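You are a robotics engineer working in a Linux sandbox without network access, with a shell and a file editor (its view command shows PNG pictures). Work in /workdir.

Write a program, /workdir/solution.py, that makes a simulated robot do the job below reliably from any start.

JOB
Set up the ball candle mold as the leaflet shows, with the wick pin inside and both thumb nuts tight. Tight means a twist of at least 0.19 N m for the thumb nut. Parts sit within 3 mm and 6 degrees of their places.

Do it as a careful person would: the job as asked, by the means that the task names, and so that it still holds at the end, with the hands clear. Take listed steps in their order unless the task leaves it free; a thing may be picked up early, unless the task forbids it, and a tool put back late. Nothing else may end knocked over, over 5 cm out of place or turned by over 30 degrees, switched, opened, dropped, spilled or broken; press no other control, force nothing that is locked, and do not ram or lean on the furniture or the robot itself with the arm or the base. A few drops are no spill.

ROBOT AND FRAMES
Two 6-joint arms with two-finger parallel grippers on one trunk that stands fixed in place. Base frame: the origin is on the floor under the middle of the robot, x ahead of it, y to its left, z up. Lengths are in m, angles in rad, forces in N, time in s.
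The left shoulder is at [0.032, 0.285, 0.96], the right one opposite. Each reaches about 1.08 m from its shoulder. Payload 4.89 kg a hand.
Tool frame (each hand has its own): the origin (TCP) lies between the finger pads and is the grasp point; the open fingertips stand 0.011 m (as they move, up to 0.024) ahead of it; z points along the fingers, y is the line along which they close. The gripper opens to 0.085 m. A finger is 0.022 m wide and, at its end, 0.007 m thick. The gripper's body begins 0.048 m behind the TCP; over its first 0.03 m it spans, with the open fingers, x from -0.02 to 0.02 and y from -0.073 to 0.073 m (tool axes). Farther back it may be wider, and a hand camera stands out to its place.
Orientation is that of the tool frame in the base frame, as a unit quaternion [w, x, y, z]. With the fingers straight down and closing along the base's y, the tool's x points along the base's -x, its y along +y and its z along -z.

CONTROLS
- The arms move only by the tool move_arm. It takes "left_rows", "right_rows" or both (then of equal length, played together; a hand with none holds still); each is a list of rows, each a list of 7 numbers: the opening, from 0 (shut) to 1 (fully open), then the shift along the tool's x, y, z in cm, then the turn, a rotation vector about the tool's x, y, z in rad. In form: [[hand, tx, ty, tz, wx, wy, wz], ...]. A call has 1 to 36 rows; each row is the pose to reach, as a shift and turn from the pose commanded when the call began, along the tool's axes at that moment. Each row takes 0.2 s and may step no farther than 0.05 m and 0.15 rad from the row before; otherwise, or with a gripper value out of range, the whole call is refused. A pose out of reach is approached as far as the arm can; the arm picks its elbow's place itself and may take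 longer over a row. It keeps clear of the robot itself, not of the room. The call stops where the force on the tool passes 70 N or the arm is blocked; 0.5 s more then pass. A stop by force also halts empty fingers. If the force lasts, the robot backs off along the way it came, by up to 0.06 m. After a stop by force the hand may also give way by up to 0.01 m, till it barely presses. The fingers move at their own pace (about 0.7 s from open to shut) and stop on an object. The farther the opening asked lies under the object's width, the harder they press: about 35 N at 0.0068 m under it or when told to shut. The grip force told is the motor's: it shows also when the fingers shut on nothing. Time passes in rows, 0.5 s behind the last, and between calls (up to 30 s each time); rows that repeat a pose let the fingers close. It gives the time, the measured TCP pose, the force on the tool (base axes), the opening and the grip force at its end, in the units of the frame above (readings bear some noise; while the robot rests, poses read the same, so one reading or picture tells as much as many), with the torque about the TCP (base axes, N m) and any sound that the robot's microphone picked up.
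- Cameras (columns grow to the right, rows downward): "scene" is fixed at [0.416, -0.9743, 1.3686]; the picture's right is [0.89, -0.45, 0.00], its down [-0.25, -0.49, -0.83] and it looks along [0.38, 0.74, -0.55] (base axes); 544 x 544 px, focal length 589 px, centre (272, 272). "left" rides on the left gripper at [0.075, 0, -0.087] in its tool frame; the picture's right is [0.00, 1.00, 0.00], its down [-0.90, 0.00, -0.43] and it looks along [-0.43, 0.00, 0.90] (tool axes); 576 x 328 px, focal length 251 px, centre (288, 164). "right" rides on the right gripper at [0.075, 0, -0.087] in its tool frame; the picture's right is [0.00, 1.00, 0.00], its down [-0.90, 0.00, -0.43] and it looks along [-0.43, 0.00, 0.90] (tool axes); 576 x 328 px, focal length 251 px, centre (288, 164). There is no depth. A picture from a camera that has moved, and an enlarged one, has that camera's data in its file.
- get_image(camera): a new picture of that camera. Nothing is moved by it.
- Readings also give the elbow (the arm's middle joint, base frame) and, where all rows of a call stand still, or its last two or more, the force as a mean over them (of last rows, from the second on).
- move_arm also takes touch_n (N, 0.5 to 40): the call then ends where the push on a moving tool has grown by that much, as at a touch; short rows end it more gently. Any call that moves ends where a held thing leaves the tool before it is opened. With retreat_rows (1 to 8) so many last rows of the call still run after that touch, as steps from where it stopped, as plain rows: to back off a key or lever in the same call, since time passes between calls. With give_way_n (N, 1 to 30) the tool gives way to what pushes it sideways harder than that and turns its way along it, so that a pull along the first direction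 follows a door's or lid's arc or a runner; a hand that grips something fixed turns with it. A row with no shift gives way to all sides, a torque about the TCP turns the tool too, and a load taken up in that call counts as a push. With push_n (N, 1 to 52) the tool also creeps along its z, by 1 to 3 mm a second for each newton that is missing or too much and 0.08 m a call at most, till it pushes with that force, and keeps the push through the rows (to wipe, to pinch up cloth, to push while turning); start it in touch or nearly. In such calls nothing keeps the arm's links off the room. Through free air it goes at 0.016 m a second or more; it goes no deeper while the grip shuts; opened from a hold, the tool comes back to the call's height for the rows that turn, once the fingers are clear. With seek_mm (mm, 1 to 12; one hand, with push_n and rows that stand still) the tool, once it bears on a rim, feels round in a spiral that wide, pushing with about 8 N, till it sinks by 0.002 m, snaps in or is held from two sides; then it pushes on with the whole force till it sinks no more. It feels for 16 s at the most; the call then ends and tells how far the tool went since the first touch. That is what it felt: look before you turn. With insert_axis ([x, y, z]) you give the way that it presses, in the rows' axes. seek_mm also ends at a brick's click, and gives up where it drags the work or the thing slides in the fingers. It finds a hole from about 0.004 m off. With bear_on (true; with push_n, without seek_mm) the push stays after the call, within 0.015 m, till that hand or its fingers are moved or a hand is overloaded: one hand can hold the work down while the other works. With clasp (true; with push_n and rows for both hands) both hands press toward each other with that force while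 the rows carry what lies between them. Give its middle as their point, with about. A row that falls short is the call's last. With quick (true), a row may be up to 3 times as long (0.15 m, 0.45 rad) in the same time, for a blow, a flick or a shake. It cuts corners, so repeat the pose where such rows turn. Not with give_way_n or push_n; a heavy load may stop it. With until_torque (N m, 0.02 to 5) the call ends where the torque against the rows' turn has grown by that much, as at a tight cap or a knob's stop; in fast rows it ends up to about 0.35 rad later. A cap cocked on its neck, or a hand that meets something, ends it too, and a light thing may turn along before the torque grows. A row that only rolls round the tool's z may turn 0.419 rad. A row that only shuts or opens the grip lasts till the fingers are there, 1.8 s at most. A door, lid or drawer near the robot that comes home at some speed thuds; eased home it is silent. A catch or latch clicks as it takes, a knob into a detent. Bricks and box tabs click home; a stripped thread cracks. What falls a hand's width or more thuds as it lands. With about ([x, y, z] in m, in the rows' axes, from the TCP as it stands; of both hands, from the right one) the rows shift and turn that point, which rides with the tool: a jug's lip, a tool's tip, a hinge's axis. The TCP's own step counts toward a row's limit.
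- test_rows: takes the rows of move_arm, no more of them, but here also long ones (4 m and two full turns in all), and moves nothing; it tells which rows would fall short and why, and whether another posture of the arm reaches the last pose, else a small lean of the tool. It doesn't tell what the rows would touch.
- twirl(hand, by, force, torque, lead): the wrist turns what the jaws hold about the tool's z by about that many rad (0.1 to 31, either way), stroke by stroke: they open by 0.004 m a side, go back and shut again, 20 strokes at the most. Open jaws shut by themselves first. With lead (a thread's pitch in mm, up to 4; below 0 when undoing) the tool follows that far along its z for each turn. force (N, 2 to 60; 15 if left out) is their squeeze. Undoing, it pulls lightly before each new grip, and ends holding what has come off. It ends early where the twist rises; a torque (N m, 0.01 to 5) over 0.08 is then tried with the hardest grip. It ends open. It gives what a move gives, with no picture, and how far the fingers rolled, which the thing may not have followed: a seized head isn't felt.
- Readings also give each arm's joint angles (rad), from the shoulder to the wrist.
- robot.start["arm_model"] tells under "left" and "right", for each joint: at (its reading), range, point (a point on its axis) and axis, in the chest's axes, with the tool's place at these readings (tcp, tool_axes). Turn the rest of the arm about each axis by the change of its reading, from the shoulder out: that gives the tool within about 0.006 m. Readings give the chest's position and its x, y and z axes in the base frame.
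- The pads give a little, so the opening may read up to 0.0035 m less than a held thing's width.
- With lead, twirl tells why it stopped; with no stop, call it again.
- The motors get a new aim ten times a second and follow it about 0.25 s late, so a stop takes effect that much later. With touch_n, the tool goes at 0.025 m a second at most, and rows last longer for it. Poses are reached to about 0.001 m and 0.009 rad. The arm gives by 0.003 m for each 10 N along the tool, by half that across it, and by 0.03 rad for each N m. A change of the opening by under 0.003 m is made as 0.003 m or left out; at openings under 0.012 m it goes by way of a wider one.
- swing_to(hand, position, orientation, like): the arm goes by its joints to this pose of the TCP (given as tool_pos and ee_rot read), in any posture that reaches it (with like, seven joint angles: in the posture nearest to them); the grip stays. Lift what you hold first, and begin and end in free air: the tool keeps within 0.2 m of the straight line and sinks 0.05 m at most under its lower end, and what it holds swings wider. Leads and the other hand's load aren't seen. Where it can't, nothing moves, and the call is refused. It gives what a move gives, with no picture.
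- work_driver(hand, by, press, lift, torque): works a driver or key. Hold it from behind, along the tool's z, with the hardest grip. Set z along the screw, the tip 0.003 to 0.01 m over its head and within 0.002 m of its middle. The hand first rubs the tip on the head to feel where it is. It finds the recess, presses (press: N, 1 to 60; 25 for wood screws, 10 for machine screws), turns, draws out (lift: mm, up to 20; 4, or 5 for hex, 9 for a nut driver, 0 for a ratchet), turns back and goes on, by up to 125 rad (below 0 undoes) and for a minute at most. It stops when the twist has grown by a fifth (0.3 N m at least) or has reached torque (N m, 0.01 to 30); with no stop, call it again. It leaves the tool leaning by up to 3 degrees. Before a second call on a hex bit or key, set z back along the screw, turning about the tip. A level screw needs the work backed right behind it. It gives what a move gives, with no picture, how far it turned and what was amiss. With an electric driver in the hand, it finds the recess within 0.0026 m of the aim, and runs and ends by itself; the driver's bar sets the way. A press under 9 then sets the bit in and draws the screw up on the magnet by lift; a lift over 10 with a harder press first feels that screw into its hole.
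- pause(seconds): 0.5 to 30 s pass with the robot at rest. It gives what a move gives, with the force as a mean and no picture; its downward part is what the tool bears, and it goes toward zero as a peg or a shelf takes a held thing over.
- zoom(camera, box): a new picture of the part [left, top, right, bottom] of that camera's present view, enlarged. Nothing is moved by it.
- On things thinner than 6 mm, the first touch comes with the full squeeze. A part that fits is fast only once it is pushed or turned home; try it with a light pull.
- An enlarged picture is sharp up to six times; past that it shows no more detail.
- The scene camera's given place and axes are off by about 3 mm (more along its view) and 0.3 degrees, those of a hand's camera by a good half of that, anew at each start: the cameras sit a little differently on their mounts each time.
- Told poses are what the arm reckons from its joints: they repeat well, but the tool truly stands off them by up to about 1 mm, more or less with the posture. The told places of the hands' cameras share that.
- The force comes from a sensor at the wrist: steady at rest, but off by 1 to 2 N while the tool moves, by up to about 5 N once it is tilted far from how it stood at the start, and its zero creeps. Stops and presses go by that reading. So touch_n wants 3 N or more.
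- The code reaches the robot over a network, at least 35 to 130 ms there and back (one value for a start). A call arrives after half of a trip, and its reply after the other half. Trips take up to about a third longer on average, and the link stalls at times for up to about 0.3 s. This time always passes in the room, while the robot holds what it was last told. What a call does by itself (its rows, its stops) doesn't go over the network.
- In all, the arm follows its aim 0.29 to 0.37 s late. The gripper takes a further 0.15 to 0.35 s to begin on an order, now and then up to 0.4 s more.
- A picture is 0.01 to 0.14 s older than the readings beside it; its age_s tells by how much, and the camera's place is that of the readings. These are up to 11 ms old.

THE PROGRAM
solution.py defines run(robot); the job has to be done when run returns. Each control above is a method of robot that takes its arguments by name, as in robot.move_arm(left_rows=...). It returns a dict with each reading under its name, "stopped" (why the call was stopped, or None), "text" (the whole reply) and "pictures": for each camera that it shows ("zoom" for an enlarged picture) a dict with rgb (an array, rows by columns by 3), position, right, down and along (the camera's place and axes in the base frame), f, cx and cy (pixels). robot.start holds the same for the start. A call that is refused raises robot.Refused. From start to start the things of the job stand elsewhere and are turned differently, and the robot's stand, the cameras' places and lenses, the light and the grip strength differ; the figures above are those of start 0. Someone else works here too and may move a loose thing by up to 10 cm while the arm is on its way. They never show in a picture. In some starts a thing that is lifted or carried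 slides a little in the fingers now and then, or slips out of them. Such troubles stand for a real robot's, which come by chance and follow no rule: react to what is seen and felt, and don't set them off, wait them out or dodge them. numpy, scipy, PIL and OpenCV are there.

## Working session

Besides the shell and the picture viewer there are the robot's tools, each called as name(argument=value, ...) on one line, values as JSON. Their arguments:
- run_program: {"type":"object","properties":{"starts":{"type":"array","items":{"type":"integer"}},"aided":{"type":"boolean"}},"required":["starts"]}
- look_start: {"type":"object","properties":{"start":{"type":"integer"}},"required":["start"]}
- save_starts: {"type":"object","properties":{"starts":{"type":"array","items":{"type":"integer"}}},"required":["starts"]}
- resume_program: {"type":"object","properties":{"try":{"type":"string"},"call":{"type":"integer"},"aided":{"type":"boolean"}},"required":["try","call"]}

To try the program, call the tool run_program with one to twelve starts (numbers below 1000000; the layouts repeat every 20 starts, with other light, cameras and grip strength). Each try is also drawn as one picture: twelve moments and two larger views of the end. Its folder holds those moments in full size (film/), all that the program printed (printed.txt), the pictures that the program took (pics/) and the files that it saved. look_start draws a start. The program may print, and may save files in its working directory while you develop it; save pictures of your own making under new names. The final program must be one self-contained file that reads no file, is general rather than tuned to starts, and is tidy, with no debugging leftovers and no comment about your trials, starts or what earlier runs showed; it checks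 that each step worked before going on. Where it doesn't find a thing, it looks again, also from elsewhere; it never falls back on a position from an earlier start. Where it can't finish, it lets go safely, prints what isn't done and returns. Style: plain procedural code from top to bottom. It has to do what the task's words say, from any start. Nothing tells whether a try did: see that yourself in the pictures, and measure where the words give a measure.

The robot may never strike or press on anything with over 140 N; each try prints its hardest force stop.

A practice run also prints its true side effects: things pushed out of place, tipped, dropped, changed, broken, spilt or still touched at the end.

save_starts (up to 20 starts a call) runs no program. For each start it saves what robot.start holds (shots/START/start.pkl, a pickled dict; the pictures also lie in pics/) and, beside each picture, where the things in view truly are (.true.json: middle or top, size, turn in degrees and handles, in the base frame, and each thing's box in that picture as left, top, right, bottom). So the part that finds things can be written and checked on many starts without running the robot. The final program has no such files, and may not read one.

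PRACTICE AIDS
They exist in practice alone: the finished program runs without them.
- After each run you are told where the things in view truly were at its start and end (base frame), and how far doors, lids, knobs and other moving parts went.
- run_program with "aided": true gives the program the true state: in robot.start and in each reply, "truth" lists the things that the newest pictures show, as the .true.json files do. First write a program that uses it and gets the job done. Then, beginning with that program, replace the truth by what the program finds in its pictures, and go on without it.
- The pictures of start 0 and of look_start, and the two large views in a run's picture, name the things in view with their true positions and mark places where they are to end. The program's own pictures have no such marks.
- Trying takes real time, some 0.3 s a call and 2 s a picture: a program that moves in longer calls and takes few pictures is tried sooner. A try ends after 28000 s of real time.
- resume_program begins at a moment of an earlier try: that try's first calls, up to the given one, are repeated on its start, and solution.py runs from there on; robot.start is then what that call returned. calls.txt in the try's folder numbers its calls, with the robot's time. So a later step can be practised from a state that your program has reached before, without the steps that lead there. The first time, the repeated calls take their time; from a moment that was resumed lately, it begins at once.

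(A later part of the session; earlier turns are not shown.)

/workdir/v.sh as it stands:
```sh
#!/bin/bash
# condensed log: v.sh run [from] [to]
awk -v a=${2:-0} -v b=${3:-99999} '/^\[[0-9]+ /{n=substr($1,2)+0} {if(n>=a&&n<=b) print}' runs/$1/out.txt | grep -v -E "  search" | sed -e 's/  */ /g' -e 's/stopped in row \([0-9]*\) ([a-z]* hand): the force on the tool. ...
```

run_program(starts=[69,70,71,72,73,74,75,76,77,78,79], aided=true)

```text
start 69: the program ran to its end; ended at 966 s after 452 calls; force stops 0; side effects: none; picture: runs/023_start69/film.png
truly, at the start (base frame, m): mold stand middle [0.843, -0.016, 0.771], turned -88.0 degrees; lower mold half middle [0.769, 0.146, 0.757], turned -81.0 degrees; wick pin middle [0.838, -0.147, 0.799], turned -88.0 degrees; red gasket middle [0.833, -0.226, 0.755], turned 2.0 degrees; domed mold half middle [0.933, 0.161, 0.761], turned -92.0 degrees; yellow pouring cup middle [0.89, -0.145, 0.762], turned -88.0 degrees; thumb nut middle [0.797, -0.149, 0.758], turned -88.0 degrees; thumb nut middle [0.755, -0.151, 0.758], turned -88.0 degrees; wick bar middle [0.628, 0.361, 0.746], turned 0.0 degrees; wick bar middle [0.628, 0.314, 0.746], turned 0.0 degrees; wick bar middle [0.628, 0.408, 0.746], turned 0.0 degrees; wick bar middle [0.628, 0.455, 0.746], turned 0.0 degrees; red wick stopper middle [0.683, 0.525, 0.746], turned -90.0 degrees; red wick stopper middle [0.733, 0.525, 0.746], turned -90.0 degrees; leaflet middle [0.837, -0.52, 0.873], turned -87.0 degrees; parts board middle [0.832, -0.196, 0.748], turned -88.0 degrees
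truly, at the end (base frame, m): mold stand middle [0.837, -0.012, 0.771], turned -91.0 degrees; lower mold half middle [0.837, -0.011, 0.771], turned -91.0 degrees; wick pin middle [0.837, -0.012, 0.811], turned -77.0 degrees; red gasket middle [0.837, -0.011, 0.79], turned -91.0 degrees; domed mold half middle [0.837, -0.011, 0.812], turned -91.0 degrees; yellow pouring cup middle [0.837, -0.011, 0.843], turned -71.0 degrees; thumb nut middle [0.836, -0.067, 0.808], turned -90.0 degrees; thumb nut middle [0.837, 0.043, 0.808], turned -72.0 degrees; wick bar middle [0.628, 0.314, 0.746], turned 0.0 degrees; wick bar middle [0.628, 0.361, 0.746], turned 0.0 degrees; parts board middle [0.832, -0.196, 0.748], turned -88.0 degrees; wick bar middle [0.628, 0.408, 0.746], turned 0.0 degrees; wick bar middle [0.628, 0.455, 0.746], turned 0.0 degrees; leaflet middle [0.837, -0.52, 0.873], turned -87.0 degrees; red wick stopper middle [0.683, 0.525, 0.746], turned -90.0 degrees; red wick stopper middle [0.733, 0.525, 0.746], turned -90.0 degrees
452 The mold is set up.
real 1337s 291MB

start 70: the program ran to its end; ended at 1045 s after 466 calls; force stops 0; side effects: none; picture: runs/023_start70/film.png
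truly, at the start (base frame, m): mold stand middle [0.892, -0.032, 0.771], turned -96.0 degrees; lower mold half middle [0.76, 0.163, 0.757], turned -92.0 degrees; wick pin middle [0.847, -0.156, 0.799], turned -89.0 degrees; red gasket middle [0.84, -0.234, 0.755], turned 1.0 degrees; domed mold half middle [0.913, 0.152, 0.761], turned -91.0 degrees; yellow pouring cup middle [0.899, -0.155, 0.762], turned -89.0 degrees; thumb nut middle [0.806, -0.157, 0.758], turned -89.0 degrees; thumb nut middle [0.764, -0.157, 0.758], turned -89.0 degrees; leaflet middle [0.843, -0.526, 0.873], turned -83.0 degrees; parts board middle [0.84, -0.204, 0.748], turned -89.0 degrees; wick bar middle [0.628, 0.314, 0.746], turned 0.0 degrees; wick bar middle [0.628, 0.361, 0.746], turned 0.0 degrees; wick bar middle [0.628, 0.408, 0.746], turned 0.0 degrees; wick bar middle [0.628, 0.455, 0.746], turned 0.0 degrees
truly, at the end (base frame, m): mold stand middle [0.842, -0.026, 0.771], turned -84.0 degrees; lower mold half middle [0.841, -0.027, 0.771], turned -83.0 degrees; wick pin middle [0.841, -0.026, 0.811], turned -69.0 degrees; red gasket middle [0.842, -0.027, 0.79], turned -83.0 degrees; domed mold half middle [0.842, -0.026, 0.812], turned -83.0 degrees; yellow pouring cup middle [0.843, -0.026, 0.843], turned -89.0 degrees; thumb nut middle [0.848, -0.081, 0.808], turned -78.0 degrees; thumb nut middle [0.836, 0.028, 0.808], turned -74.0 degrees; wick bar middle [0.628, 0.314, 0.746], turned 0.0 degrees; wick bar middle [0.628, 0.361, 0.746], turned 0.0 degrees; parts board middle [0.84, -0.204, 0.748], turned -89.0 degrees; wick bar middle [0.628, 0.408, 0.746], turned 0.0 degrees; wick bar middle [0.628, 0.455, 0.746], turned 0.0 degrees; leaflet middle [0.843, -0.526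, 0.873], turned -83.0 degrees; red wick stopper middle [0.683, 0.525, 0.746], turned -90.0 degrees; red wick stopper middle [0.733, 0.525, 0.746], turned -90.0 degrees
466 The mold is set up.
real 1446s 281MB

start 71: the program ran to its end; ended at 1149 s after 410 calls; force stops 0; side effects: none; picture: runs/023_start71/film.png
truly, at the start (base frame, m): mold stand middle [0.89, -0.037, 0.771], turned -121.0 degrees; lower mold half middle [0.767, 0.144, 0.757], turned -93.0 degrees; red gasket middle [0.88, -0.253, 0.755], turned 3.0 degrees; domed mold half middle [0.922, 0.142, 0.761], turned -86.0 degrees; yellow pouring cup middle [0.936, -0.172, 0.762], turned -87.0 degrees; thumb nut middle [0.843, -0.176, 0.758], turned -87.0 degrees; thumb nut middle [0.801, -0.178, 0.758], turned -87.0 degrees; wick bar middle [0.628, 0.314, 0.746], turned 0.0 degrees; wick bar middle [0.628, 0.361, 0.746], turned 0.0 degrees; leaflet middle [0.847, -0.534, 0.873], turned -91.0 degrees; wick bar middle [0.628, 0.408, 0.746], turned 0.0 degrees; wick bar middle [0.628, 0.455, 0.746], turned 0.0 degrees; parts board middle [0.878, -0.223, 0.748], turned -87.0 degrees
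truly, at the end (base frame, m): mold stand middle [0.846, -0.046, 0.771], turned -102.0 degrees; lower mold half middle [0.845, -0.046, 0.771], turned -102.0 degrees; wick pin middle [0.844, -0.046, 0.811], turned -110.0 degrees; red gasket middle [0.846, -0.046, 0.79], turned 78.0 degrees; domed mold half middle [0.846, -0.046, 0.812], turned -102.0 degrees; yellow pouring cup middle [0.846, -0.046, 0.843], turned -18.0 degrees; thumb nut middle [0.857, 0.008, 0.808], turned -117.0 degrees; thumb nut middle [0.834, -0.1, 0.808], turned -65.0 degrees; wick bar middle [0.628, 0.314, 0.746], turned 0.0 degrees; wick bar middle [0.628, 0.361, 0.746], turned 0.0 degrees; wick bar middle [0.628, 0.408, 0.746], turned 0.0 degrees; parts board middle [0.878, -0.224, 0.748], turned -87.0 degrees; wick bar middle [0.628, 0.455, 0.746], turned 0.0 degrees; leaflet middle [0.847, -0.534, 0.873], turned -91.0 degrees; red wick stopper middle [0.683, 0.525, 0.746], turned -90.0 degrees; red wick stopper middle [0.733, 0.525, 0.746], turned -90.0 degrees
410 The mold is set up.
real 1849s 266MB

start 72: the program ran to its end; ended at 828 s after 346 calls; force stops 0; side effects: none; picture: runs/023_start72/film.png
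truly, at the start (base frame, m): mold stand middle [0.814, -0.02, 0.771], turned -89.0 degrees; lower mold half middle [0.761, 0.156, 0.757], turned -89.0 degrees; wick pin middle [0.837, -0.151, 0.799], turned -97.0 degrees; red gasket middle [0.819, -0.228, 0.755], turned -7.0 degrees; domed mold half middle [0.924, 0.156, 0.761], turned -98.0 degrees; yellow pouring cup middle [0.888, -0.158, 0.762], turned -97.0 degrees; thumb nut middle [0.796, -0.146, 0.758], turned -97.0 degrees; thumb nut middle [0.754, -0.141, 0.758], turned -97.0 degrees; wick bar middle [0.628, 0.314, 0.746], turned 0.0 degrees; wick bar middle [0.628, 0.361, 0.746], turned 0.0 degrees; wick bar middle [0.628, 0.408, 0.746], turned 0.0 degrees; wick bar middle [0.628, 0.455, 0.746], turned 0.0 degrees; leaflet middle [0.853, -0.532, 0.873], turned -86.0 degrees; red wick stopper middle [0.683, 0.525, 0.746], turned -90.0 degrees; parts board middle [0.822, -0.199, 0.748], turned -97.0 degrees; red wick stopper middle [0.733, 0.525, 0.746], turned -90.0 degrees
truly, at the end (base frame, m): mold stand middle [0.813, -0.02, 0.771], turned -90.0 degrees; lower mold half middle [0.814, -0.02, 0.771], turned -89.0 degrees; wick pin middle [0.815, -0.019, 0.811], turned -93.0 degrees; red gasket middle [0.813, -0.02, 0.79], turned 91.0 degrees; domed mold half middle [0.813, -0.019, 0.812], turned -90.0 degrees; yellow pouring cup middle [0.812, -0.019, 0.843], turned -92.0 degrees; thumb nut middle [0.814, -0.075, 0.808], turned -148.0 degrees; thumb nut middle [0.813, 0.035, 0.808], turned -117.0 degrees; wick bar middle [0.628, 0.314, 0.746], turned 0.0 degrees; wick bar middle [0.628, 0.361, 0.746], turned 0.0 degrees; parts board middle [0.822, -0.198, 0.748], turned -97.0 degrees; wick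 bar middle [0.628, 0.408, 0.746], turned 0.0 degrees; wick bar middle [0.628, 0.455, 0.746], turned 0.0 degrees; leaflet middle [0.853, -0.532, 0.873], turned -86.0 degrees; red wick stopper middle [0.683, 0.525, 0.746], turned -90.0 degrees; red wick stopper middle [0.733, 0.525, 0.746], turned -90.0 degrees
346 The mold is set up.
real 1192s 250MB

start 73: the program ran to its end; ended at 896 s after 363 calls; force stops 0; side effects: none; picture: runs/023_start73/film.png
truly, at the start (base frame, m): mold stand middle [0.838, -0.026, 0.771], turned -122.0 degrees; lower mold half middle [0.782, 0.152, 0.757], turned -97.0 degrees; wick pin middle [0.875, -0.157, 0.799], turned -91.0 degrees; red gasket middle [0.866, -0.235, 0.755], turned -1.0 degrees; domed mold half middle [0.905, 0.16, 0.761], turned -91.0 degrees; yellow pouring cup middle [0.927, -0.158, 0.762], turned -91.0 degrees; thumb nut middle [0.834, -0.156, 0.758], turned -91.0 degrees; thumb nut middle [0.792, -0.156, 0.758], turned -91.0 degrees; leaflet middle [0.84, -0.522, 0.873], turned -96.0 degrees; parts board middle [0.866, -0.205, 0.748], turned -91.0 degrees; wick bar middle [0.628, 0.314, 0.746], turned 0.0 degrees; wick bar middle [0.628, 0.361, 0.746], turned 0.0 degrees; wick bar middle [0.628, 0.408, 0.746], turned 0.0 degrees; wick bar middle [0.628, 0.455, 0.746], turned 0.0 degrees; red wick stopper middle [0.683, 0.525, 0.746], turned -90.0 degrees
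truly, at the end (base frame, m): mold stand middle [0.822, -0.02, 0.771], turned -116.0 degrees; lower mold half middle [0.821, -0.02, 0.771], turned -116.0 degrees; wick pin middle [0.821, -0.02, 0.811], turned -57.0 degrees; red gasket middle [0.822, -0.02, 0.79], turned 64.0 degrees; domed mold half middle [0.821, -0.021, 0.812], turned -116.0 degrees; yellow pouring cup middle [0.821, -0.02, 0.843], turned -27.0 degrees; thumb nut middle [0.798, -0.07, 0.808], turned -90.0 degrees; thumb nut middle [0.846, 0.029, 0.808], turned -120.0 degrees; wick bar middle [0.628, 0.314, 0.746], turned 0.0 degrees; wick bar middle [0.628, 0.361, 0.746], turned 0.0 degrees; parts board middle [0.866, -0.205, 0.748], turned -91.0 degrees; wick bar middle [0.628, 0.408, 0.746], turned 0.0 degrees; wick bar middle [0.628, 0.455, 0.746], turned 0.0 degrees; leaflet middle [0.84, -0.522, 0.873], turned -96.0 degrees; red wick stopper middle [0.683, 0.525, 0.746], turned -90.0 degrees; red wick stopper middle [0.733, 0.525, 0.746], turned -90.0 degrees
363 The mold is set up.
real 1209s 256MB

start 74: the program ran to its end; ended at 894 s after 357 calls; force stops 0; side effects: none; picture: runs/023_start74/film.png
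truly, at the start (base frame, m): mold stand middle [0.824, -0.041, 0.771], turned -90.0 degrees; lower mold half middle [0.802, 0.161, 0.757], turned -95.0 degrees; wick pin middle [0.866, -0.169, 0.799], turned -88.0 degrees; red gasket middle [0.861, -0.247, 0.755], turned 2.0 degrees; domed mold half middle [0.921, 0.135, 0.761], turned -105.0 degrees; yellow pouring cup middle [0.918, -0.166, 0.762], turned -88.0 degrees; thumb nut middle [0.825, -0.17, 0.758], turned -88.0 degrees; thumb nut middle [0.783, -0.172, 0.758], turned -88.0 degrees; wick bar middle [0.628, 0.314, 0.746], turned 0.0 degrees; wick bar middle [0.628, 0.361, 0.746], turned 0.0 degrees; wick bar middle [0.628, 0.408, 0.746], turned 0.0 degrees; wick bar middle [0.628, 0.455, 0.746], turned 0.0 degrees; leaflet middle [0.871, -0.522, 0.873], turned -91.0 degrees; red wick stopper middle [0.683, 0.525, 0.746], turned -90.0 degrees; red wick stopper middle [0.733, 0.525, 0.746], turned -90.0 degrees; parts board middle [0.86, -0.217, 0.748], turned -88.0 degrees
truly, at the end (base frame, m): mold stand middle [0.824, -0.042, 0.771], turned -89.0 degrees; lower mold half middle [0.824, -0.041, 0.771], turned -89.0 degrees; wick pin middle [0.825, -0.041, 0.811], turned -75.0 degrees; red gasket middle [0.824, -0.041, 0.79], turned 91.0 degrees; domed mold half middle [0.824, -0.042, 0.812], turned -90.0 degrees; yellow pouring cup middle [0.823, -0.042, 0.843], turned -88.0 degrees; thumb nut middle [0.825, -0.097, 0.808], turned -123.0 degrees; thumb nut middle [0.823, 0.013, 0.808], turned -94.0 degrees; wick bar middle [0.628, 0.314, 0.746], turned 0.0 degrees; wick bar middle [0.628, 0.361, 0.746], turned 0.0 degrees; parts board middle [0.86, -0.217, 0.748], turned -88.0 degrees; wick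 bar middle [0.628, 0.408, 0.746], turned 0.0 degrees; wick bar middle [0.628, 0.455, 0.746], turned 0.0 degrees; leaflet middle [0.871, -0.522, 0.873], turned -91.0 degrees; red wick stopper middle [0.683, 0.525, 0.746], turned -90.0 degrees; red wick stopper middle [0.733, 0.525, 0.746], turned -90.0 degrees
357 The mold is set up.
real 1302s 249MB

start 75: the program ran to its end; ended at 855 s after 349 calls; force stops 0; side effects: none; picture: runs/023_start75/film.png
truly, at the start (base frame, m): mold stand middle [0.812, -0.044, 0.771], turned -99.0 degrees; lower mold half middle [0.791, 0.122, 0.757], turned -84.0 degrees; wick pin middle [0.876, -0.17, 0.799], turned -91.0 degrees; red gasket middle [0.867, -0.248, 0.755], turned -1.0 degrees; domed mold half middle [0.903, 0.134, 0.761], turned -87.0 degrees; yellow pouring cup middle [0.928, -0.171, 0.762], turned -91.0 degrees; thumb nut middle [0.835, -0.17, 0.758], turned -91.0 degrees; thumb nut middle [0.793, -0.17, 0.758], turned -91.0 degrees; wick bar middle [0.628, 0.314, 0.746], turned 0.0 degrees; wick bar middle [0.628, 0.361, 0.746], turned 0.0 degrees; wick bar middle [0.628, 0.408, 0.746], turned 0.0 degrees; wick bar middle [0.628, 0.455, 0.746], turned 0.0 degrees; red wick stopper middle [0.683, 0.525, 0.746], turned -90.0 degrees
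truly, at the end (base frame, m): mold stand middle [0.811, -0.043, 0.771], turned -99.0 degrees; lower mold half middle [0.812, -0.044, 0.771], turned -99.0 degrees; wick pin middle [0.811, -0.044, 0.811], turned -83.0 degrees; red gasket middle [0.811, -0.043, 0.79], turned 81.0 degrees; domed mold half middle [0.81, -0.044, 0.812], turned -99.0 degrees; yellow pouring cup middle [0.811, -0.044, 0.843], turned -79.0 degrees; thumb nut middle [0.803, -0.098, 0.808], turned -112.0 degrees; thumb nut middle [0.82, 0.011, 0.808], turned -100.0 degrees; wick bar middle [0.628, 0.314, 0.746], turned 0.0 degrees; wick bar middle [0.628, 0.361, 0.746], turned 0.0 degrees; wick bar middle [0.628, 0.408, 0.746], turned 0.0 degrees; parts board middle [0.867, -0.219, 0.748], turned -91.0 degrees; wick bar middle [0.628, 0.455, 0.746], turned 0.0 degrees; leaflet middle [0.837, -0.526, 0.873], turned -87.0 degrees; red wick stopper middle [0.683, 0.525, 0.746], turned -90.0 degrees; red wick stopper middle [0.733, 0.525, 0.746], turned -90.0 degrees
349 The mold is set up.
real 1185s 249MB

start 76: the program ran to its end; ended at 898 s after 385 calls; force stops 0; side effects: none; picture: runs/023_start76/film.png
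truly, at the start (base frame, m): mold stand middle [0.877, -0.03, 0.771], turned -69.0 degrees; lower mold half middle [0.8, 0.157, 0.757], turned -87.0 degrees; wick pin middle [0.861, -0.162, 0.799], turned -88.0 degrees; red gasket middle [0.855, -0.241, 0.755], turned 2.0 degrees; domed mold half middle [0.919, 0.145, 0.761], turned -96.0 degrees; yellow pouring cup middle [0.913, -0.161, 0.762], turned -88.0 degrees; thumb nut middle [0.82, -0.164, 0.758], turned -88.0 degrees; thumb nut middle [0.778, -0.165, 0.758], turned -88.0 degrees; wick bar middle [0.628, 0.314, 0.746], turned 0.0 degrees; wick bar middle [0.628, 0.361, 0.746], turned 0.0 degrees; wick bar middle [0.628, 0.408, 0.746], turned 0.0 degrees; wick bar middle [0.628, 0.455, 0.746], turned 0.0 degrees; red wick stopper middle [0.683, 0.525, 0.746], turned -90.0 degrees; red wick stopper middle [0.733, 0.525, 0.746], turned -90.0 degrees; leaflet middle [0.824, -0.517, 0.873], turned -93.0 degrees; parts board middle [0.855, -0.211, 0.748], turned -88.0 degrees
truly, at the end (base frame, m): mold stand middle [0.867, -0.029, 0.771], turned -70.0 degrees; lower mold half middle [0.866, -0.028, 0.771], turned -70.0 degrees; wick pin middle [0.866, -0.029, 0.811], turned -64.0 degrees; red gasket middle [0.867, -0.029, 0.79], turned -69.0 degrees; domed mold half middle [0.867, -0.029, 0.812], turned -69.0 degrees; yellow pouring cup middle [0.867, -0.03, 0.843], turned -76.0 degrees; thumb nut middle [0.886, -0.08, 0.808], turned 1.0 degrees; thumb nut middle [0.847, 0.023, 0.808], turned -114.0 degrees; wick bar middle [0.628, 0.314, 0.746], turned 0.0 degrees; wick bar middle [0.628, 0.361, 0.746], turned 0.0 degrees; parts board middle [0.85, -0.224, 0.748], turned -85.0 degrees; wick bar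 middle [0.628, 0.408, 0.746], turned 0.0 degrees; wick bar middle [0.628, 0.455, 0.746], turned 0.0 degrees; leaflet middle [0.823, -0.518, 0.873], turned -93.0 degrees; red wick stopper middle [0.683, 0.525, 0.746], turned -90.0 degrees; red wick stopper middle [0.733, 0.525, 0.746], turned -90.0 degrees
385 The mold is set up.
real 1256s 251MB

start 77: the program ran to its end; ended at 859 s after 374 calls; force stops 0; side effects: none; picture: runs/023_start77/film.png
truly, at the start (base frame, m): mold stand middle [0.858, -0.025, 0.771], turned -119.0 degrees; lower mold half middle [0.798, 0.148, 0.757], turned -92.0 degrees; wick pin middle [0.863, -0.161, 0.799], turned -89.0 degrees; red gasket middle [0.856, -0.239, 0.755], turned 1.0 degrees; domed mold half middle [0.899, 0.162, 0.761], turned -92.0 degrees; yellow pouring cup middle [0.915, -0.16, 0.762], turned -89.0 degrees; thumb nut middle [0.822, -0.161, 0.758], turned -89.0 degrees; thumb nut middle [0.78, -0.162, 0.758], turned -89.0 degrees; wick bar middle [0.628, 0.314, 0.746], turned 0.0 degrees; wick bar middle [0.628, 0.361, 0.746], turned 0.0 degrees; wick bar middle [0.628, 0.408, 0.746], turned 0.0 degrees; wick bar middle [0.628, 0.455, 0.746], turned 0.0 degrees; red wick stopper middle [0.683, 0.525, 0.746], turned -90.0 degrees; red wick stopper middle [0.733, 0.525, 0.746], turned -90.0 degrees; parts board middle [0.856, -0.209, 0.748], turned -89.0 degrees; leaflet middle [0.836, -0.536, 0.873], turned -91.0 degrees
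truly, at the end (base frame, m): mold stand middle [0.833, -0.032, 0.771], turned -107.0 degrees; lower mold half middle [0.833, -0.033, 0.771], turned -107.0 degrees; wick pin middle [0.833, -0.033, 0.811], turned -99.0 degrees; red gasket middle [0.832, -0.032, 0.79], turned 73.0 degrees; domed mold half middle [0.833, -0.033, 0.812], turned -107.0 degrees; yellow pouring cup middle [0.833, -0.032, 0.843], turned -96.0 degrees; thumb nut middle [0.817, -0.085, 0.808], turned -111.0 degrees; thumb nut middle [0.849, 0.02, 0.808], turned -66.0 degrees; wick bar middle [0.628, 0.314, 0.746], turned 0.0 degrees; wick bar middle [0.628, 0.361, 0.746], turned 0.0 degrees; parts board middle [0.855, -0.21, 0.748], turned -89.0 degrees; wick bar middle [0.628, 0.408, 0.746], turned 0.0 degrees; wick bar middle [0.628, 0.455, 0.746], turned 0.0 degrees; leaflet middle [0.836, -0.536, 0.873], turned -91.0 degrees; red wick stopper middle [0.683, 0.525, 0.746], turned -90.0 degrees; red wick stopper middle [0.733, 0.525, 0.746], turned -90.0 degrees
374 The mold is set up.
real 1171s 254MB

start 78: the program ran to its end; ended at 818 s after 340 calls; force stops 0; side effects: none; picture: runs/023_start78/film.png
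truly, at the start (base frame, m): mold stand middle [0.821, -0.036, 0.771], turned -75.0 degrees; lower mold half middle [0.773, 0.165, 0.757], turned -88.0 degrees; wick pin middle [0.869, -0.169, 0.799], turned -91.0 degrees; red gasket middle [0.86, -0.247, 0.755], turned -1.0 degrees; domed mold half middle [0.92, 0.158, 0.761], turned -81.0 degrees; yellow pouring cup middle [0.921, -0.17, 0.762], turned -91.0 degrees; thumb nut middle [0.828, -0.168, 0.758], turned -91.0 degrees; thumb nut middle [0.786, -0.168, 0.758], turned -91.0 degrees; wick bar middle [0.628, 0.314, 0.746], turned 0.0 degrees; wick bar middle [0.628, 0.361, 0.746], turned 0.0 degrees; wick bar middle [0.628, 0.408, 0.746], turned 0.0 degrees; wick bar middle [0.628, 0.455, 0.746], turned 0.0 degrees; red wick stopper middle [0.683, 0.525, 0.746], turned -90.0 degrees; red wick stopper middle [0.733, 0.525, 0.746], turned -90.0 degrees; parts board middle [0.86, -0.217, 0.748], turned -91.0 degrees; leaflet middle [0.839, -0.522, 0.873], turned -90.0 degrees
truly, at the end (base frame, m): mold stand middle [0.82, -0.036, 0.771], turned -76.0 degrees; lower mold half middle [0.82, -0.036, 0.771], turned -76.0 degrees; wick pin middle [0.821, -0.036, 0.811], turned -95.0 degrees; red gasket middle [0.82, -0.037, 0.79], turned 104.0 degrees; domed mold half middle [0.82, -0.036, 0.812], turned -76.0 degrees; yellow pouring cup middle [0.821, -0.036, 0.843], turned -93.0 degrees; thumb nut middle [0.834, -0.09, 0.808], turned -118.0 degrees; thumb nut middle [0.807, 0.017, 0.808], turned -86.0 degrees; wick bar middle [0.628, 0.314, 0.746], turned 0.0 degrees; wick bar middle [0.628, 0.361, 0.746], turned 0.0 degrees; parts board middle [0.86, -0.218, 0.748], turned -91.0 degrees; wick bar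 middle [0.628, 0.408, 0.746], turned 0.0 degrees; wick bar middle [0.628, 0.455, 0.746], turned 0.0 degrees; leaflet middle [0.839, -0.522, 0.873], turned -90.0 degrees; red wick stopper middle [0.683, 0.525, 0.746], turned -90.0 degrees; red wick stopper middle [0.733, 0.525, 0.746], turned -90.0 degrees
340 The mold is set up.
real 1152s 251MB

start 79: the program ran to its end; ended at 888 s after 377 calls; force stops 0; side effects: none; picture: runs/023_start79/film.png
truly, at the start (base frame, m): mold stand middle [0.844, -0.023, 0.771], turned -89.0 degrees; lower mold half middle [0.788, 0.152, 0.757], turned -100.0 degrees; wick pin middle [0.86, -0.165, 0.799], turned -90.0 degrees; red gasket middle [0.852, -0.243, 0.755], turned 0.0 degrees; domed mold half middle [0.935, 0.144, 0.761], turned -92.0 degrees; yellow pouring cup middle [0.912, -0.165, 0.762], turned -90.0 degrees; thumb nut middle [0.819, -0.165, 0.758], turned -90.0 degrees; thumb nut middle [0.777, -0.165, 0.758], turned -90.0 degrees; wick bar middle [0.628, 0.314, 0.746], turned 0.0 degrees; wick bar middle [0.628, 0.361, 0.746], turned 0.0 degrees; wick bar middle [0.628, 0.408, 0.746], turned 0.0 degrees; parts board middle [0.852, -0.213, 0.748], turned -90.0 degrees; wick bar middle [0.628, 0.455, 0.746], turned 0.0 degrees; leaflet middle [0.839, -0.523, 0.873], turned -93.0 degrees; red wick stopper middle [0.683, 0.525, 0.746], turned -90.0 degrees; red wick stopper middle [0.733, 0.525, 0.746], turned -90.0 degrees
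truly, at the end (base frame, m): mold stand middle [0.844, -0.023, 0.771], turned -89.0 degrees; lower mold half middle [0.845, -0.023, 0.771], turned -90.0 degrees; wick pin middle [0.845, -0.023, 0.811], turned -72.0 degrees; red gasket middle [0.844, -0.023, 0.79], turned -89.0 degrees; domed mold half middle [0.844, -0.023, 0.812], turned -89.0 degrees; yellow pouring cup middle [0.845, -0.022, 0.843], turned -83.0 degrees; thumb nut middle [0.845, -0.078, 0.808], turned -127.0 degrees; thumb nut middle [0.843, 0.032, 0.808], turned -103.0 degrees; wick bar middle [0.628, 0.314, 0.746], turned 0.0 degrees; wick bar middle [0.628, 0.361, 0.746], turned 0.0 degrees; parts board middle [0.852, -0.214, 0.748], turned -90.0 degrees; wick bar middle [0.628, 0.408, 0.746], turned 0.0 degrees; wick bar middle [0.628, 0.455, 0.746], turned 0.0 degrees; leaflet middle [0.839, -0.523, 0.873], turned -93.0 degrees; red wick stopper middle [0.683, 0.525, 0.746], turned -90.0 degrees; red wick stopper middle [0.733, 0.525, 0.746], turned -90.0 degrees
377 The mold is set up.
real 1198s 258MB
```

```bash
cd /workdir; for s in 69 70 71 72 73 74 75 76 77 78 79; do f=runs/023_start$s/out.txt; echo "== $s $(grep twirl $f | sed -e 's/.*twirl \(.\).* w [0-9.]* /\1/' -e 's/the twist at the wrist rose to the torque asked for/T/' | tr -s '\n ' ' ') | $(grep -E ' pin [0-9]' $f | grep -v -E 'refine|TOOK' | sed 's/.*pin //' | tr '\n' ' ')"; grep -E "PRINT Setback|LOST|!\(" $f | sed -e 's/  */ /g' | cut -c1-200; done
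```

```text
== 69 l17.802 l15.708 l2.251 T r17.977 r15.708 r1.833 T l0.0 T r0.14 T  | 0.48 0.43 0.43 0.44 0.45 0.47 0.44 
[198 285] SURVEY lwgd 2s S53 !(835 -13 740.0 y92 t0) err [-6.7 -0.3 0. ] y0 T0 B76 C72 F74 N65 S74 D68
[220 314] SURVEY lwgd 2s S53 !(835 -13 740.0 y92 t0) err [-6.6 -0.4 0. ] y0 T0 B75 C72 F73 N67 S74 D68
[273 389] PRINT Setback: the first nut has slipped out of the fingers
== 70 l17.977 l15.882 l2.234 T r17.977 r15.708 r1.798 T l0.332 T r0.0 T  | 0.40 0.44 
[139 218] PRINT Setback: the wick pin cannot be made out in the hand
== 71 l17.994 l16.232 l12.584 l5.969 T r17.994 r16.406 r7.278 r0.14 T l0.698 T r7.994 r1.868 T  | 0.47 0.47 
[50 43] SURVEY 21s S50** !(889 -35 740.0 y59 t0) err [-1.4 2.2 -0. ] y0 T0 B59 G68 C83 F62 N67 D61 L60 W61 S70
== 72 l17.994 l15.882 l2.548 T r17.994 r15.882 r2.234 T l0.14 T r0.0 T  | 0.42 0.40 
[50 42] SURVEY 21s S48** !(814 -23 740.0 y91 t0) err [-0.1 -3.1 0. ] y-0 T0 B59 G65 C83 F70 N68 D65 L64 W64 S75
== 73 l17.994 l16.406 l1.379 T r17.994 r15.882 r2.234 T l0.332 T r0.0 T  | 0.51 0.45 
== 74 l17.802 l15.708 l2.601 T r17.994 r15.882 r2.199 T l3.944 T r0.75 T  | 0.51 0.49 
== 75 l17.977 l15.708 l2.67 T r17.994 r16.232 r2.251 T l0.14 T r0.82 T  | 0.51 0.52 
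== 76 l17.994 l15.882 l1.815 T r17.994 r16.057 r1.815 T l0.14 T r0.0 T  | 0.35 0.40 
[241 370] PRINT Setback: the second nut is not where it was
== 77 l17.802 l15.708 l2.251 T r17.994 r16.406 r1.414 T l0.279 T r0.0 T  | 0.40 0.42 
[46 41] SURVEY 21s S52 !(856 -22 740.0 y61 t0) err [-2. 2.8 -0. ] y0 T0 B60 G71 C84 F68 N64 D66 L69 W62 !(862 -161 739.6 y-0 t0) err [-0.9 0.4 -5.4] y0 T0 S74
== 78 l17.994 l15.882 l1.833 T r17.994 r15.882 r1.833 T l0.0 T r0.0 T  | 0.47 0.49 
== 79 l17.994 l15.882 l2.025 T r17.994 r16.406 r1.396 T l0.0 T r0.0 T  | 0.43 0.42 0.45 
[46 42] SURVEY 21s S53 !(844 -20 740.0 y91 t0) err [-0.4 2.9 -0. ] y-0 T0 B60 G69 C82 F68 N65 D65 L67 W62 S73
[188 287] PRINT Setback: the first nut has slipped out of the fingers
```

```bash
cd /workdir; ./v.sh 023_start76 | grep -v -E "refine|twirl" | cut -c1-200 | head -70
```

```text
[21 28] mount [0.8 1.7 2.4] [-3.3 1.4 0.4] (877 -30 740.0 y111 t0) 0.71
[28 44] mount [-0.1 -0.7 -2.1] [-3.1 -3.6 -1.7] (877 -31 740.0 y111 t0) 0.69
[30 44] offsets [(array([ 0.3, -0.5, -0. ]), array([-0.2, -0.1, 0. ])), (array([-0.3, 0.5, 0. ]), array([0.1, 0.1, 0. ]))]
[50 44] SURVEY 21s S40** B59 G67 C82 F67 N65 D63 L68 W61 S72
[50 44] PLAN lower half left 0.22 [ 0. 0. 32.] tool (798 157 776.0 y143 t165) end (875 -30 790.5 y161 t165) 1s
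[62 84] TOOK lower half 0.0775
[68 100] held 0.64/0.64(1) (878 -30 781.8 y-69 t0) mv [1.3 0.3 0.3] 1 err [-0.4 0.1 -0.2] y0 T0 S59 [-0.2 0.3 0. ] y0
[71 108] move_arm left F [-0.6, 1.6, 1.9] M [-0.29, -0.03, -0.02] w 0.0775 touch 2
[73 108] held 0.64/0.64(1) (876 -30 754.6 y-69 t0) mv [-0.3 0. -0.2] 0 err [-0.6 0.3 -0.4] y0 T0 S55 [-0. 0. 0.] y0
[74 109] RELEASED
[81 118] SURVEY l 3s B74 G65 C56 F65 N59 D61 L53 W53 S67
[81 118] PLAN lower half right 0.27 [ 0. 0. 32.] tool (875 -30 791.1 y162 t165) end (863 -26 791.1 y164 t165) 0s
[94 139] TOOK lower half 0.0775
[103 151] SURVEY l 3s B73 G65 C57 F66 N57 D62 W54 S65 L53
[103 151] PLAN wick pin right 0.08 [ 0. 0. 65.] tool (859 -162 824.8 y178 t173) end (865 -29 836.5 y-159 t173) 1s
[112 170] TOOK wick pin 0.0032
[117 181] held 0.45/0.48(28) (867 -28 770.8 y96 t0) mv [-0.3 -0.1 -0.4] 0 err [-0.1 -0.2 -0.2] y0 T0 S60 [-0.5 -0.3 -0. ] y-0 L59 [-0. 0.3 0. ] y-0
[120 189] move_arm right F [-0.7, 0.6, 0.4] M [-0.06, -0.11, -0.01] w 0.0032 touch 13
[122 189] held 0.47/0.49(28) (867 -28 758.6 y96 t1) mv [ 0.1 -0.4 0.8] 1 err [-0.6 -0. 0.6] y0 T0 S56 [-0.5 -0.3 -0. ] y-0 L57 [-0.1 0.4 0. ] y-0
[123 192] RELEASED
[131 199] SURVEY lw 3s B74 G66 C60 F66 N57 D61 W52* S66 L53
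[131 199] PLAN gasket right 2.00 [54. 0. 1.5] tool (906 -239 775.8 y-178 t173) end (885 -77 814.5 y111 t173) 0s
[142 218] TOOK gasket 0.02
[147 229] held 0.61/0.61(1) (867 -29 879.8 y-69 t0) mv [ 0.5 -0.5 0. ] 0 err [0.1 0.1 0.3] y-0 T0 S56 [-0.2 -0.4 -0. ] y-0
[154 237] held 0.61/0.61(1) (867 -28 812.7 y-69 t0) mv [-0.3 -0.1 -0.3] 0 err [-0.5 -0.1 0.2] y-0 T0 S45 [-0.6 -0.4 0. ] y-0
[160 244] held 0.62/0.62(1) (867 -28 792.1 y-69 t0) mv [0.2 0.2 0.4] 0 err [-0.5 0.5 0.6] y-0 T0 S50 [-0.3 -0.4 -0. ] y-0
[161 246] RELEASED
[169 253] SURVEY lwg 3s B75 G67 C60 F66 N59 D62 S69 W55*
[169 253] PLAN dome left 0.37 [ 0. 0. 38.] tool (915 148 794.6 y144 t165) end (862 -28 846.4 y171 t165) 0s
[179 271] TOOK dome 0.0224
[184 284] held 0.40/0.58(2) (868 -28 874.7 y102 t0) mv [ 0.8 0.5 -0.3] 9 err [-0.2 0.1 -0.3] y0 T0 S62 [-0.5 -0.6 -0. ] y-0
[187 286] held 0.55/0.55(1) (868 -29 874.7 y110 t0) mv [ 0.1 -0.1 0.3] 0 err [-0.4 0.3 -0.3] y0 T0 S62 [-0.7 -0.9 0. ] y-0
[193 292] held 0.61/0.61(1) (867 -28 807.9 y111 t0) mv [-0.3 -0.2 0.2] 0 err [-0.8 -0.5 -0.1] y-0 T0 S61 [-0.5 -0.8 0. ] y-0
[195 298] move_arm left F [0.1, 0.6, 1.1] M [-0.09, -0.06, -0.01] w 0.0224 touch 15
[197 298] held 0.59/0.59(1) (868 -29 791.3 y111 t0) mv [0.1 0. 0.1] 0 err [-0.2 -0.1 0.3] y-0 T0 S62 [-0.4 -0.8 0. ] y-0
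[198 300] RELEASED
[206 307] pin 0.35
[206 307] SURVEY lwgd 2s B75 C60 F65 N59 D61 S69
[206 307] PLAN first nut right 1.57 [ 0. 0. 21.] tool (778 -165 785.4 y-155 t180) end (848 23 840.4 y-159 t180) 1s
[215 323] TOOK first nut 0.0244
[223 341] held 0.67/0.67(1) (848 22 811.9 y126 t1) mv [ 0.6 -0.3 -0.6] 0 err [-0.8 0.1 -0.1] y0 T0 S53 [-1.3 -0.8 0. ] y-1
[226 346] move_arm right F [0.0, 0.3, 0.9] M [-0.04, 0.02, 0.0] w 0.0236 touch 10
[227 350] move_arm right F [-1.3, 3.3, 2.1] M [-0.12, 0.03, 0.02] w 0.0236 
[228 352] move_arm right F [1.3, 3.8, -0.5] M [-0.07, 0.03, 0.02] w 0.0236 touch 7
[229 354] RELEASED
[237 361] pin 0.40
[237 361] SURVEY lwgdf 2s B75 C60 F57 N57 S68
[237 361] PLAN second nut right 0.99 [ 0. 0. 21.] tool (820 -164 785.3 y178 t180) end (886 -80 840.4 y-159 t180) 1s
[241 370] PRINT Setback: the second nut is not where it was
[251 376] SURVEY lwgdf 3s B73 C59 N63** S68 F57
[251 376] PLAN second nut right 1.15 [ 0. 0. 21.] tool (812 -179 785.6 y100 t180) end (886 -80 840.4 y-159 t180) 1s
[261 393] TOOK second nut 0.024
[266 403] held 0.61/0.61(1) (886 -81 812.5 y-84 t0) mv [-0.7 -0.9 0.4] 1 err [-0.8 -0.3 0.5] y-0 T0 S58 [-0.7 -1. 0. ] y0
[268 407] move_arm right F [0.2, 0.2, 1.0] M [0.02, 0.01, 0.01] w 0.024 touch 9
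[269 411] move_arm right F [1.7, 2.6, 3.1] M [0.0, 0.07, 0.03] w 0.024 
[270 413] move_arm right F [2.0, 2.3, 1.0] M [0.07, 0.11, -0.03] w 0.0236 touch 7
[271 414] RELEASED
[277 421] SURVEY lwgdfn 2s B75 C60 N56 S67 F55
[277 421] PLAN first nut left 0.91 [ 0. 0. 21.] tool (847 22 840.8 y158 t180) end (847 22 840.8 y158 t180) 0s
[295 598] SURVEY lwgdfn 2s B75 C61 S68 F58 N56
[295 598] PLAN second nut right 1.96 [ 0. 0. 21.] tool (886 -80 840.9 y-159 t180) end (886 -80 840.9 y-159 t180) 0s
[320 782] SURVEY lwgdfn 2s B74 C61 S70 F58 N54
[320 782] PLAN first nut left 0.85 [ 0. 0. 21.] tool (847 23 834.7 y157 t180) end (847 23 834.7 y157 t180) 0s
[336 817] SURVEY lwgdfn 1s B74 C60 S70 N56
[336 817] PLAN second nut right 1.85 [ 0. 0. 21.] tool (886 -80 835.1 y172 t180) end (886 -80 835.1 y172 t180) 0s
[353 851] SURVEY lwgdfn 1s B74 C61 S70
[353 851] PLAN cup right 0.18 [ 0. 0. 30.] tool (902 -172 787.0 y-169 t165) end (863 -30 866.9 y-160 t165) 0s
[363 867] TOOK cup 0.0476
[368 878] held 0.60/0.60(1) (866 -30 875.0 y-9 t0) mv [ 0.1 -0.5 -0.2] 0 err [-0.4 0.2 0.5] y-0 T0 S70 [-1. 0.1 -0. ] y0 D61 [-0.3 -0.4 0. ] y-2
[374 884] held 0.60/0.60(1) (866 -29 839.2 y-9 t0) mv [-0.2 -0. 0. ] 0 err [ 0.3 0. -0.3] y-0 T0 S67 [-1. 0.2 -0. ] y0 D56 [-0.4 -0.4 0. ] y1
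```

```bash
cd /workdir; ./v.sh 023_start69 165 300 | grep -v -E "twirl" | cut -c1-210; echo; ./v.sh 023_start70 125 200 | cut -c1-210
```

```text
[165 249] move_arm left F [0.4, -0.6, 0.7] M [0.01, 0.1, 0.01] w 0.024 touch 14
[167 249] held 0.66/0.66(1) (843 -17 791.4 y92 t0) mv [-0. -0.4 -0.1] 0 err [0.1 0.3 0.4] y-0 T0 S67 [-0.3 -0.1 0. ] y-0
[168 250] RELEASED
[176 257] pin 0.48
[176 257] SURVEY lwgd 2s B76 C73 F73 N65 D66 S77
[176 257] PLAN dome right 0.12 [ 0. 0. 38.] tool (841 -17 847.7 y-178 t173) end (833 -9 847.7 y-172 t173) 1s
[180 267] refine dome 0.68 (843 -17 791.6 y92 t0) err [0.2 0.1 0.6] y-0 T0
[187 274] refine dome 0.68 (843 -17 791.6 y92 t0) err [0.1 0.4 0.6] y0 T0
[188 276] TOOK dome 0.024
[198 285] pin 0.43
[198 285] SURVEY lwgd 2s S53 !(835 -13 740.0 y92 t0) err [-6.7 -0.3 0. ] y0 T0 B76 C72 F74 N65 S74 D68
[198 285] PLAN dome right 0.11 [ 0. 0. 38.] tool (840 -13 847.7 y-178 t173) end (832 -9 847.7 y-175 t173) 1s
[202 295] refine dome 0.69 (842 -13 791.6 y92 t0) err [-0.6 0.3 0.6] y0 T0
[209 302] refine dome 0.68 (843 -13 791.6 y92 t0) err [-0.5 0.2 0.6] y0 T0
[210 304] TOOK dome 0.024
[220 314] pin 0.43
[220 314] SURVEY lwgd 2s S53 !(835 -13 740.0 y92 t0) err [-6.6 -0.4 0. ] y0 T0 B75 C72 F73 N67 S74 D68
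[220 314] PLAN dome right 0.13 [ 0. 0. 38.] tool (840 -14 847.4 y-163 t173) end (832 -10 847.4 y-160 t173) 1s
[224 324] refine dome 0.68 (843 -13 791.5 y92 t0) err [-0.5 0.1 0.5] y0 T0
[230 330] refine dome 0.68 (842 -13 791.6 y92 t0) err [-0.7 0. 0.6] y0 T0
[231 332] TOOK dome 0.0232
[241 342] pin 0.44
[241 342] SURVEY lwgd 2s B76 C72 F73 N67 S75 D68
[241 342] PLAN dome left 0.12 [ 0. 0. 38.] tool (840 -11 847.5 y151 t173) end (831 -7 847.5 y154 t173) 1s
[245 352] refine dome 0.66 (842 -12 791.3 y91 t0) err [0.2 0.1 0.3] y0 T0
[252 359] refine dome 0.67 (842 -12 791.3 y91 t0) err [0.3 0.4 0.3] y0 T0
[253 361] TOOK dome 0.0232
[263 371] pin 0.45
[263 371] SURVEY lwgd 2s B76 C73 F73 N67 S75 D69
[263 371] PLAN first nut right 1.76 [ 0. 0. 21.] tool (755 -151 785.3 y-137 t180) end (838 43 840.4 y-151 t180) 1s
[266 380] refine first nut 0.62 (755 -151 745.5 y161 t0) err [-0.5 -0.5 0.5] y-0 T0
[271 385] refine first nut 0.66 (755 -151 745.7 y161 t0) err [-0.3 -0.2 0.7] y0 T0
[272 386] TOOK first nut 0.0248
[273 389] move_arm right F [-0.2, 0.0, -0.6] M [-0.01, -0.04, -0.01] w 0.0137 stopped in row 5 (right hand): the held thing left the tool; the commanded 
[273 389] PRINT Setback: the first nut has slipped out of the fingers
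[285 395] pin 0.47
[285 395] SURVEY lwgd 4s B76 C73 F71** N66 S77 D68
[285 395] PLAN first nut right 1.74 [ 0. 0. 21.] tool (755 -151 785.2 y167 t180) end (838 43 840.4 y-151 t180) 1s
[288 406] refine first nut 0.61 (755 -151 745.9 y-161 t0) err [-0.4 -0.2 0.9] y-0 T0
[296 414] refine first nut 0.63 (754 -151 745.7 y-161 t0) err [-0.6 -0.2 0.7] y-0 T0
[297 416] TOOK first nut 0.0244

[125 196] TOOK wick pin 0.0032
[130 207] held 0.48/0.49(28) (842 -26 770.9 y111 t0) mv [-0.1 -0.4 -0.4] 0 err [-0.2 0.6 -0.1] y0 T0 S58 [-0.5 0.4 0. ] y-0 L61 [0. 0.1 0. ] y-0
[134 215] move_arm right F [0.4, 0.7, 0.5] M [-0.12, 0.06, 0.0] w 0.0032 touch 13
[136 215] held 0.48/0.54(19) (842 -26 740.5 y111 t1) mv [ 0.4 -0.1 -17.5] 1 err [ -0.7 1.2 -17.5] y0 T0 S56 [-0.3 0.5 0. ] y-0 L61 [0. 0.2 0. ] y-0
[139 218] held 0.27/0.32(28) (842 -26 771.2 y111 t1) mv [ 0. -0. 0.] 0 err [ -0.6 1.4 -16.8] y0 T0 S58 [-0.4 0.7 0. ] y-0 L64 [0.1 0.4 0. ] y-0
[139 218] PRINT Setback: the wick pin cannot be made out in the hand
[141 218] held 0.28/0.33(28) (877 -14 771.9 y111 t32) mv [34.8 11.9 0.7] 32 err [ 7.5 3.3 -24.3] y-0 T0
[146 232] held 0.29/0.46(28) (721 -15 773.2 y52 t35) mv [-30.1 24.9 13.3] 35 err [-11.7 9.5 -21.4] y0 T32
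[168 246] SURVEY l 27s B76 G68 C62 F69 N60 D60 W50******* (745 -36 746.4 y43 t84) S64 L53
[176 291] refine wick pin 0.41 (746 -35 746.4 y42 t83) err [-0.5 0.9 -0.2] y-0 T83
[176 291] CLOSER wick pin (745 -35 748.0 y42 t83) err [-0.6 1. 1.6] y-0 T83 16s
[176 291] PLAN wick pin right 4.89 [ 0. 0. 65.] tool (792 -80 775.4 y150 t148) end (823 -33 825.6 y-159 t126) 0s
[180 314] refine wick pin 0.48 (745 -34 748.2 y141 t84) err [-0.6 1.1 1.1] y0 T83
[180 314] refine wick pin 0.48 (745 -35 747.5 y140 t85) err [-1.1 0.2 -0.4] y0 T83
[183 320] move_arm right F [0.4, -0.3, 2.5] M [-0.08, 0.06, 0.07] w 0.0248 touch 7
[185 320] refine wick pin 0.47 (745 -34 748.3 y141 t84) err [-0.6 1.1 1.2] y0 T83
[186 322] TOOK wick pin 0.0032
[192 334] held 0.63/0.63(1) (843 -25 772.5 y-174 t1) mv [ 1.2 -0.1 0.8] 0 err [-0.2 0.9 0.5] y0 T0 S60 [0. 0.6 0. ] y-0 L57 [0.3 0.3 0. ] y-0
[198 342] move_arm right F [2.3, 0.5, 1.1] M [-0.09, 0.13, 0.06] w 0.0032 touch 12
[200 342] held 0.61/0.61(1) (842 -26 757.6 y-174 t0) mv [-0.4 -0.2 -0.2] 0 err [-0.6 0.3 0.6] y-0 T0 S60 [-0. 0.6 0. ] y-0 L57 [0.4 0.3 0. ] y0
```

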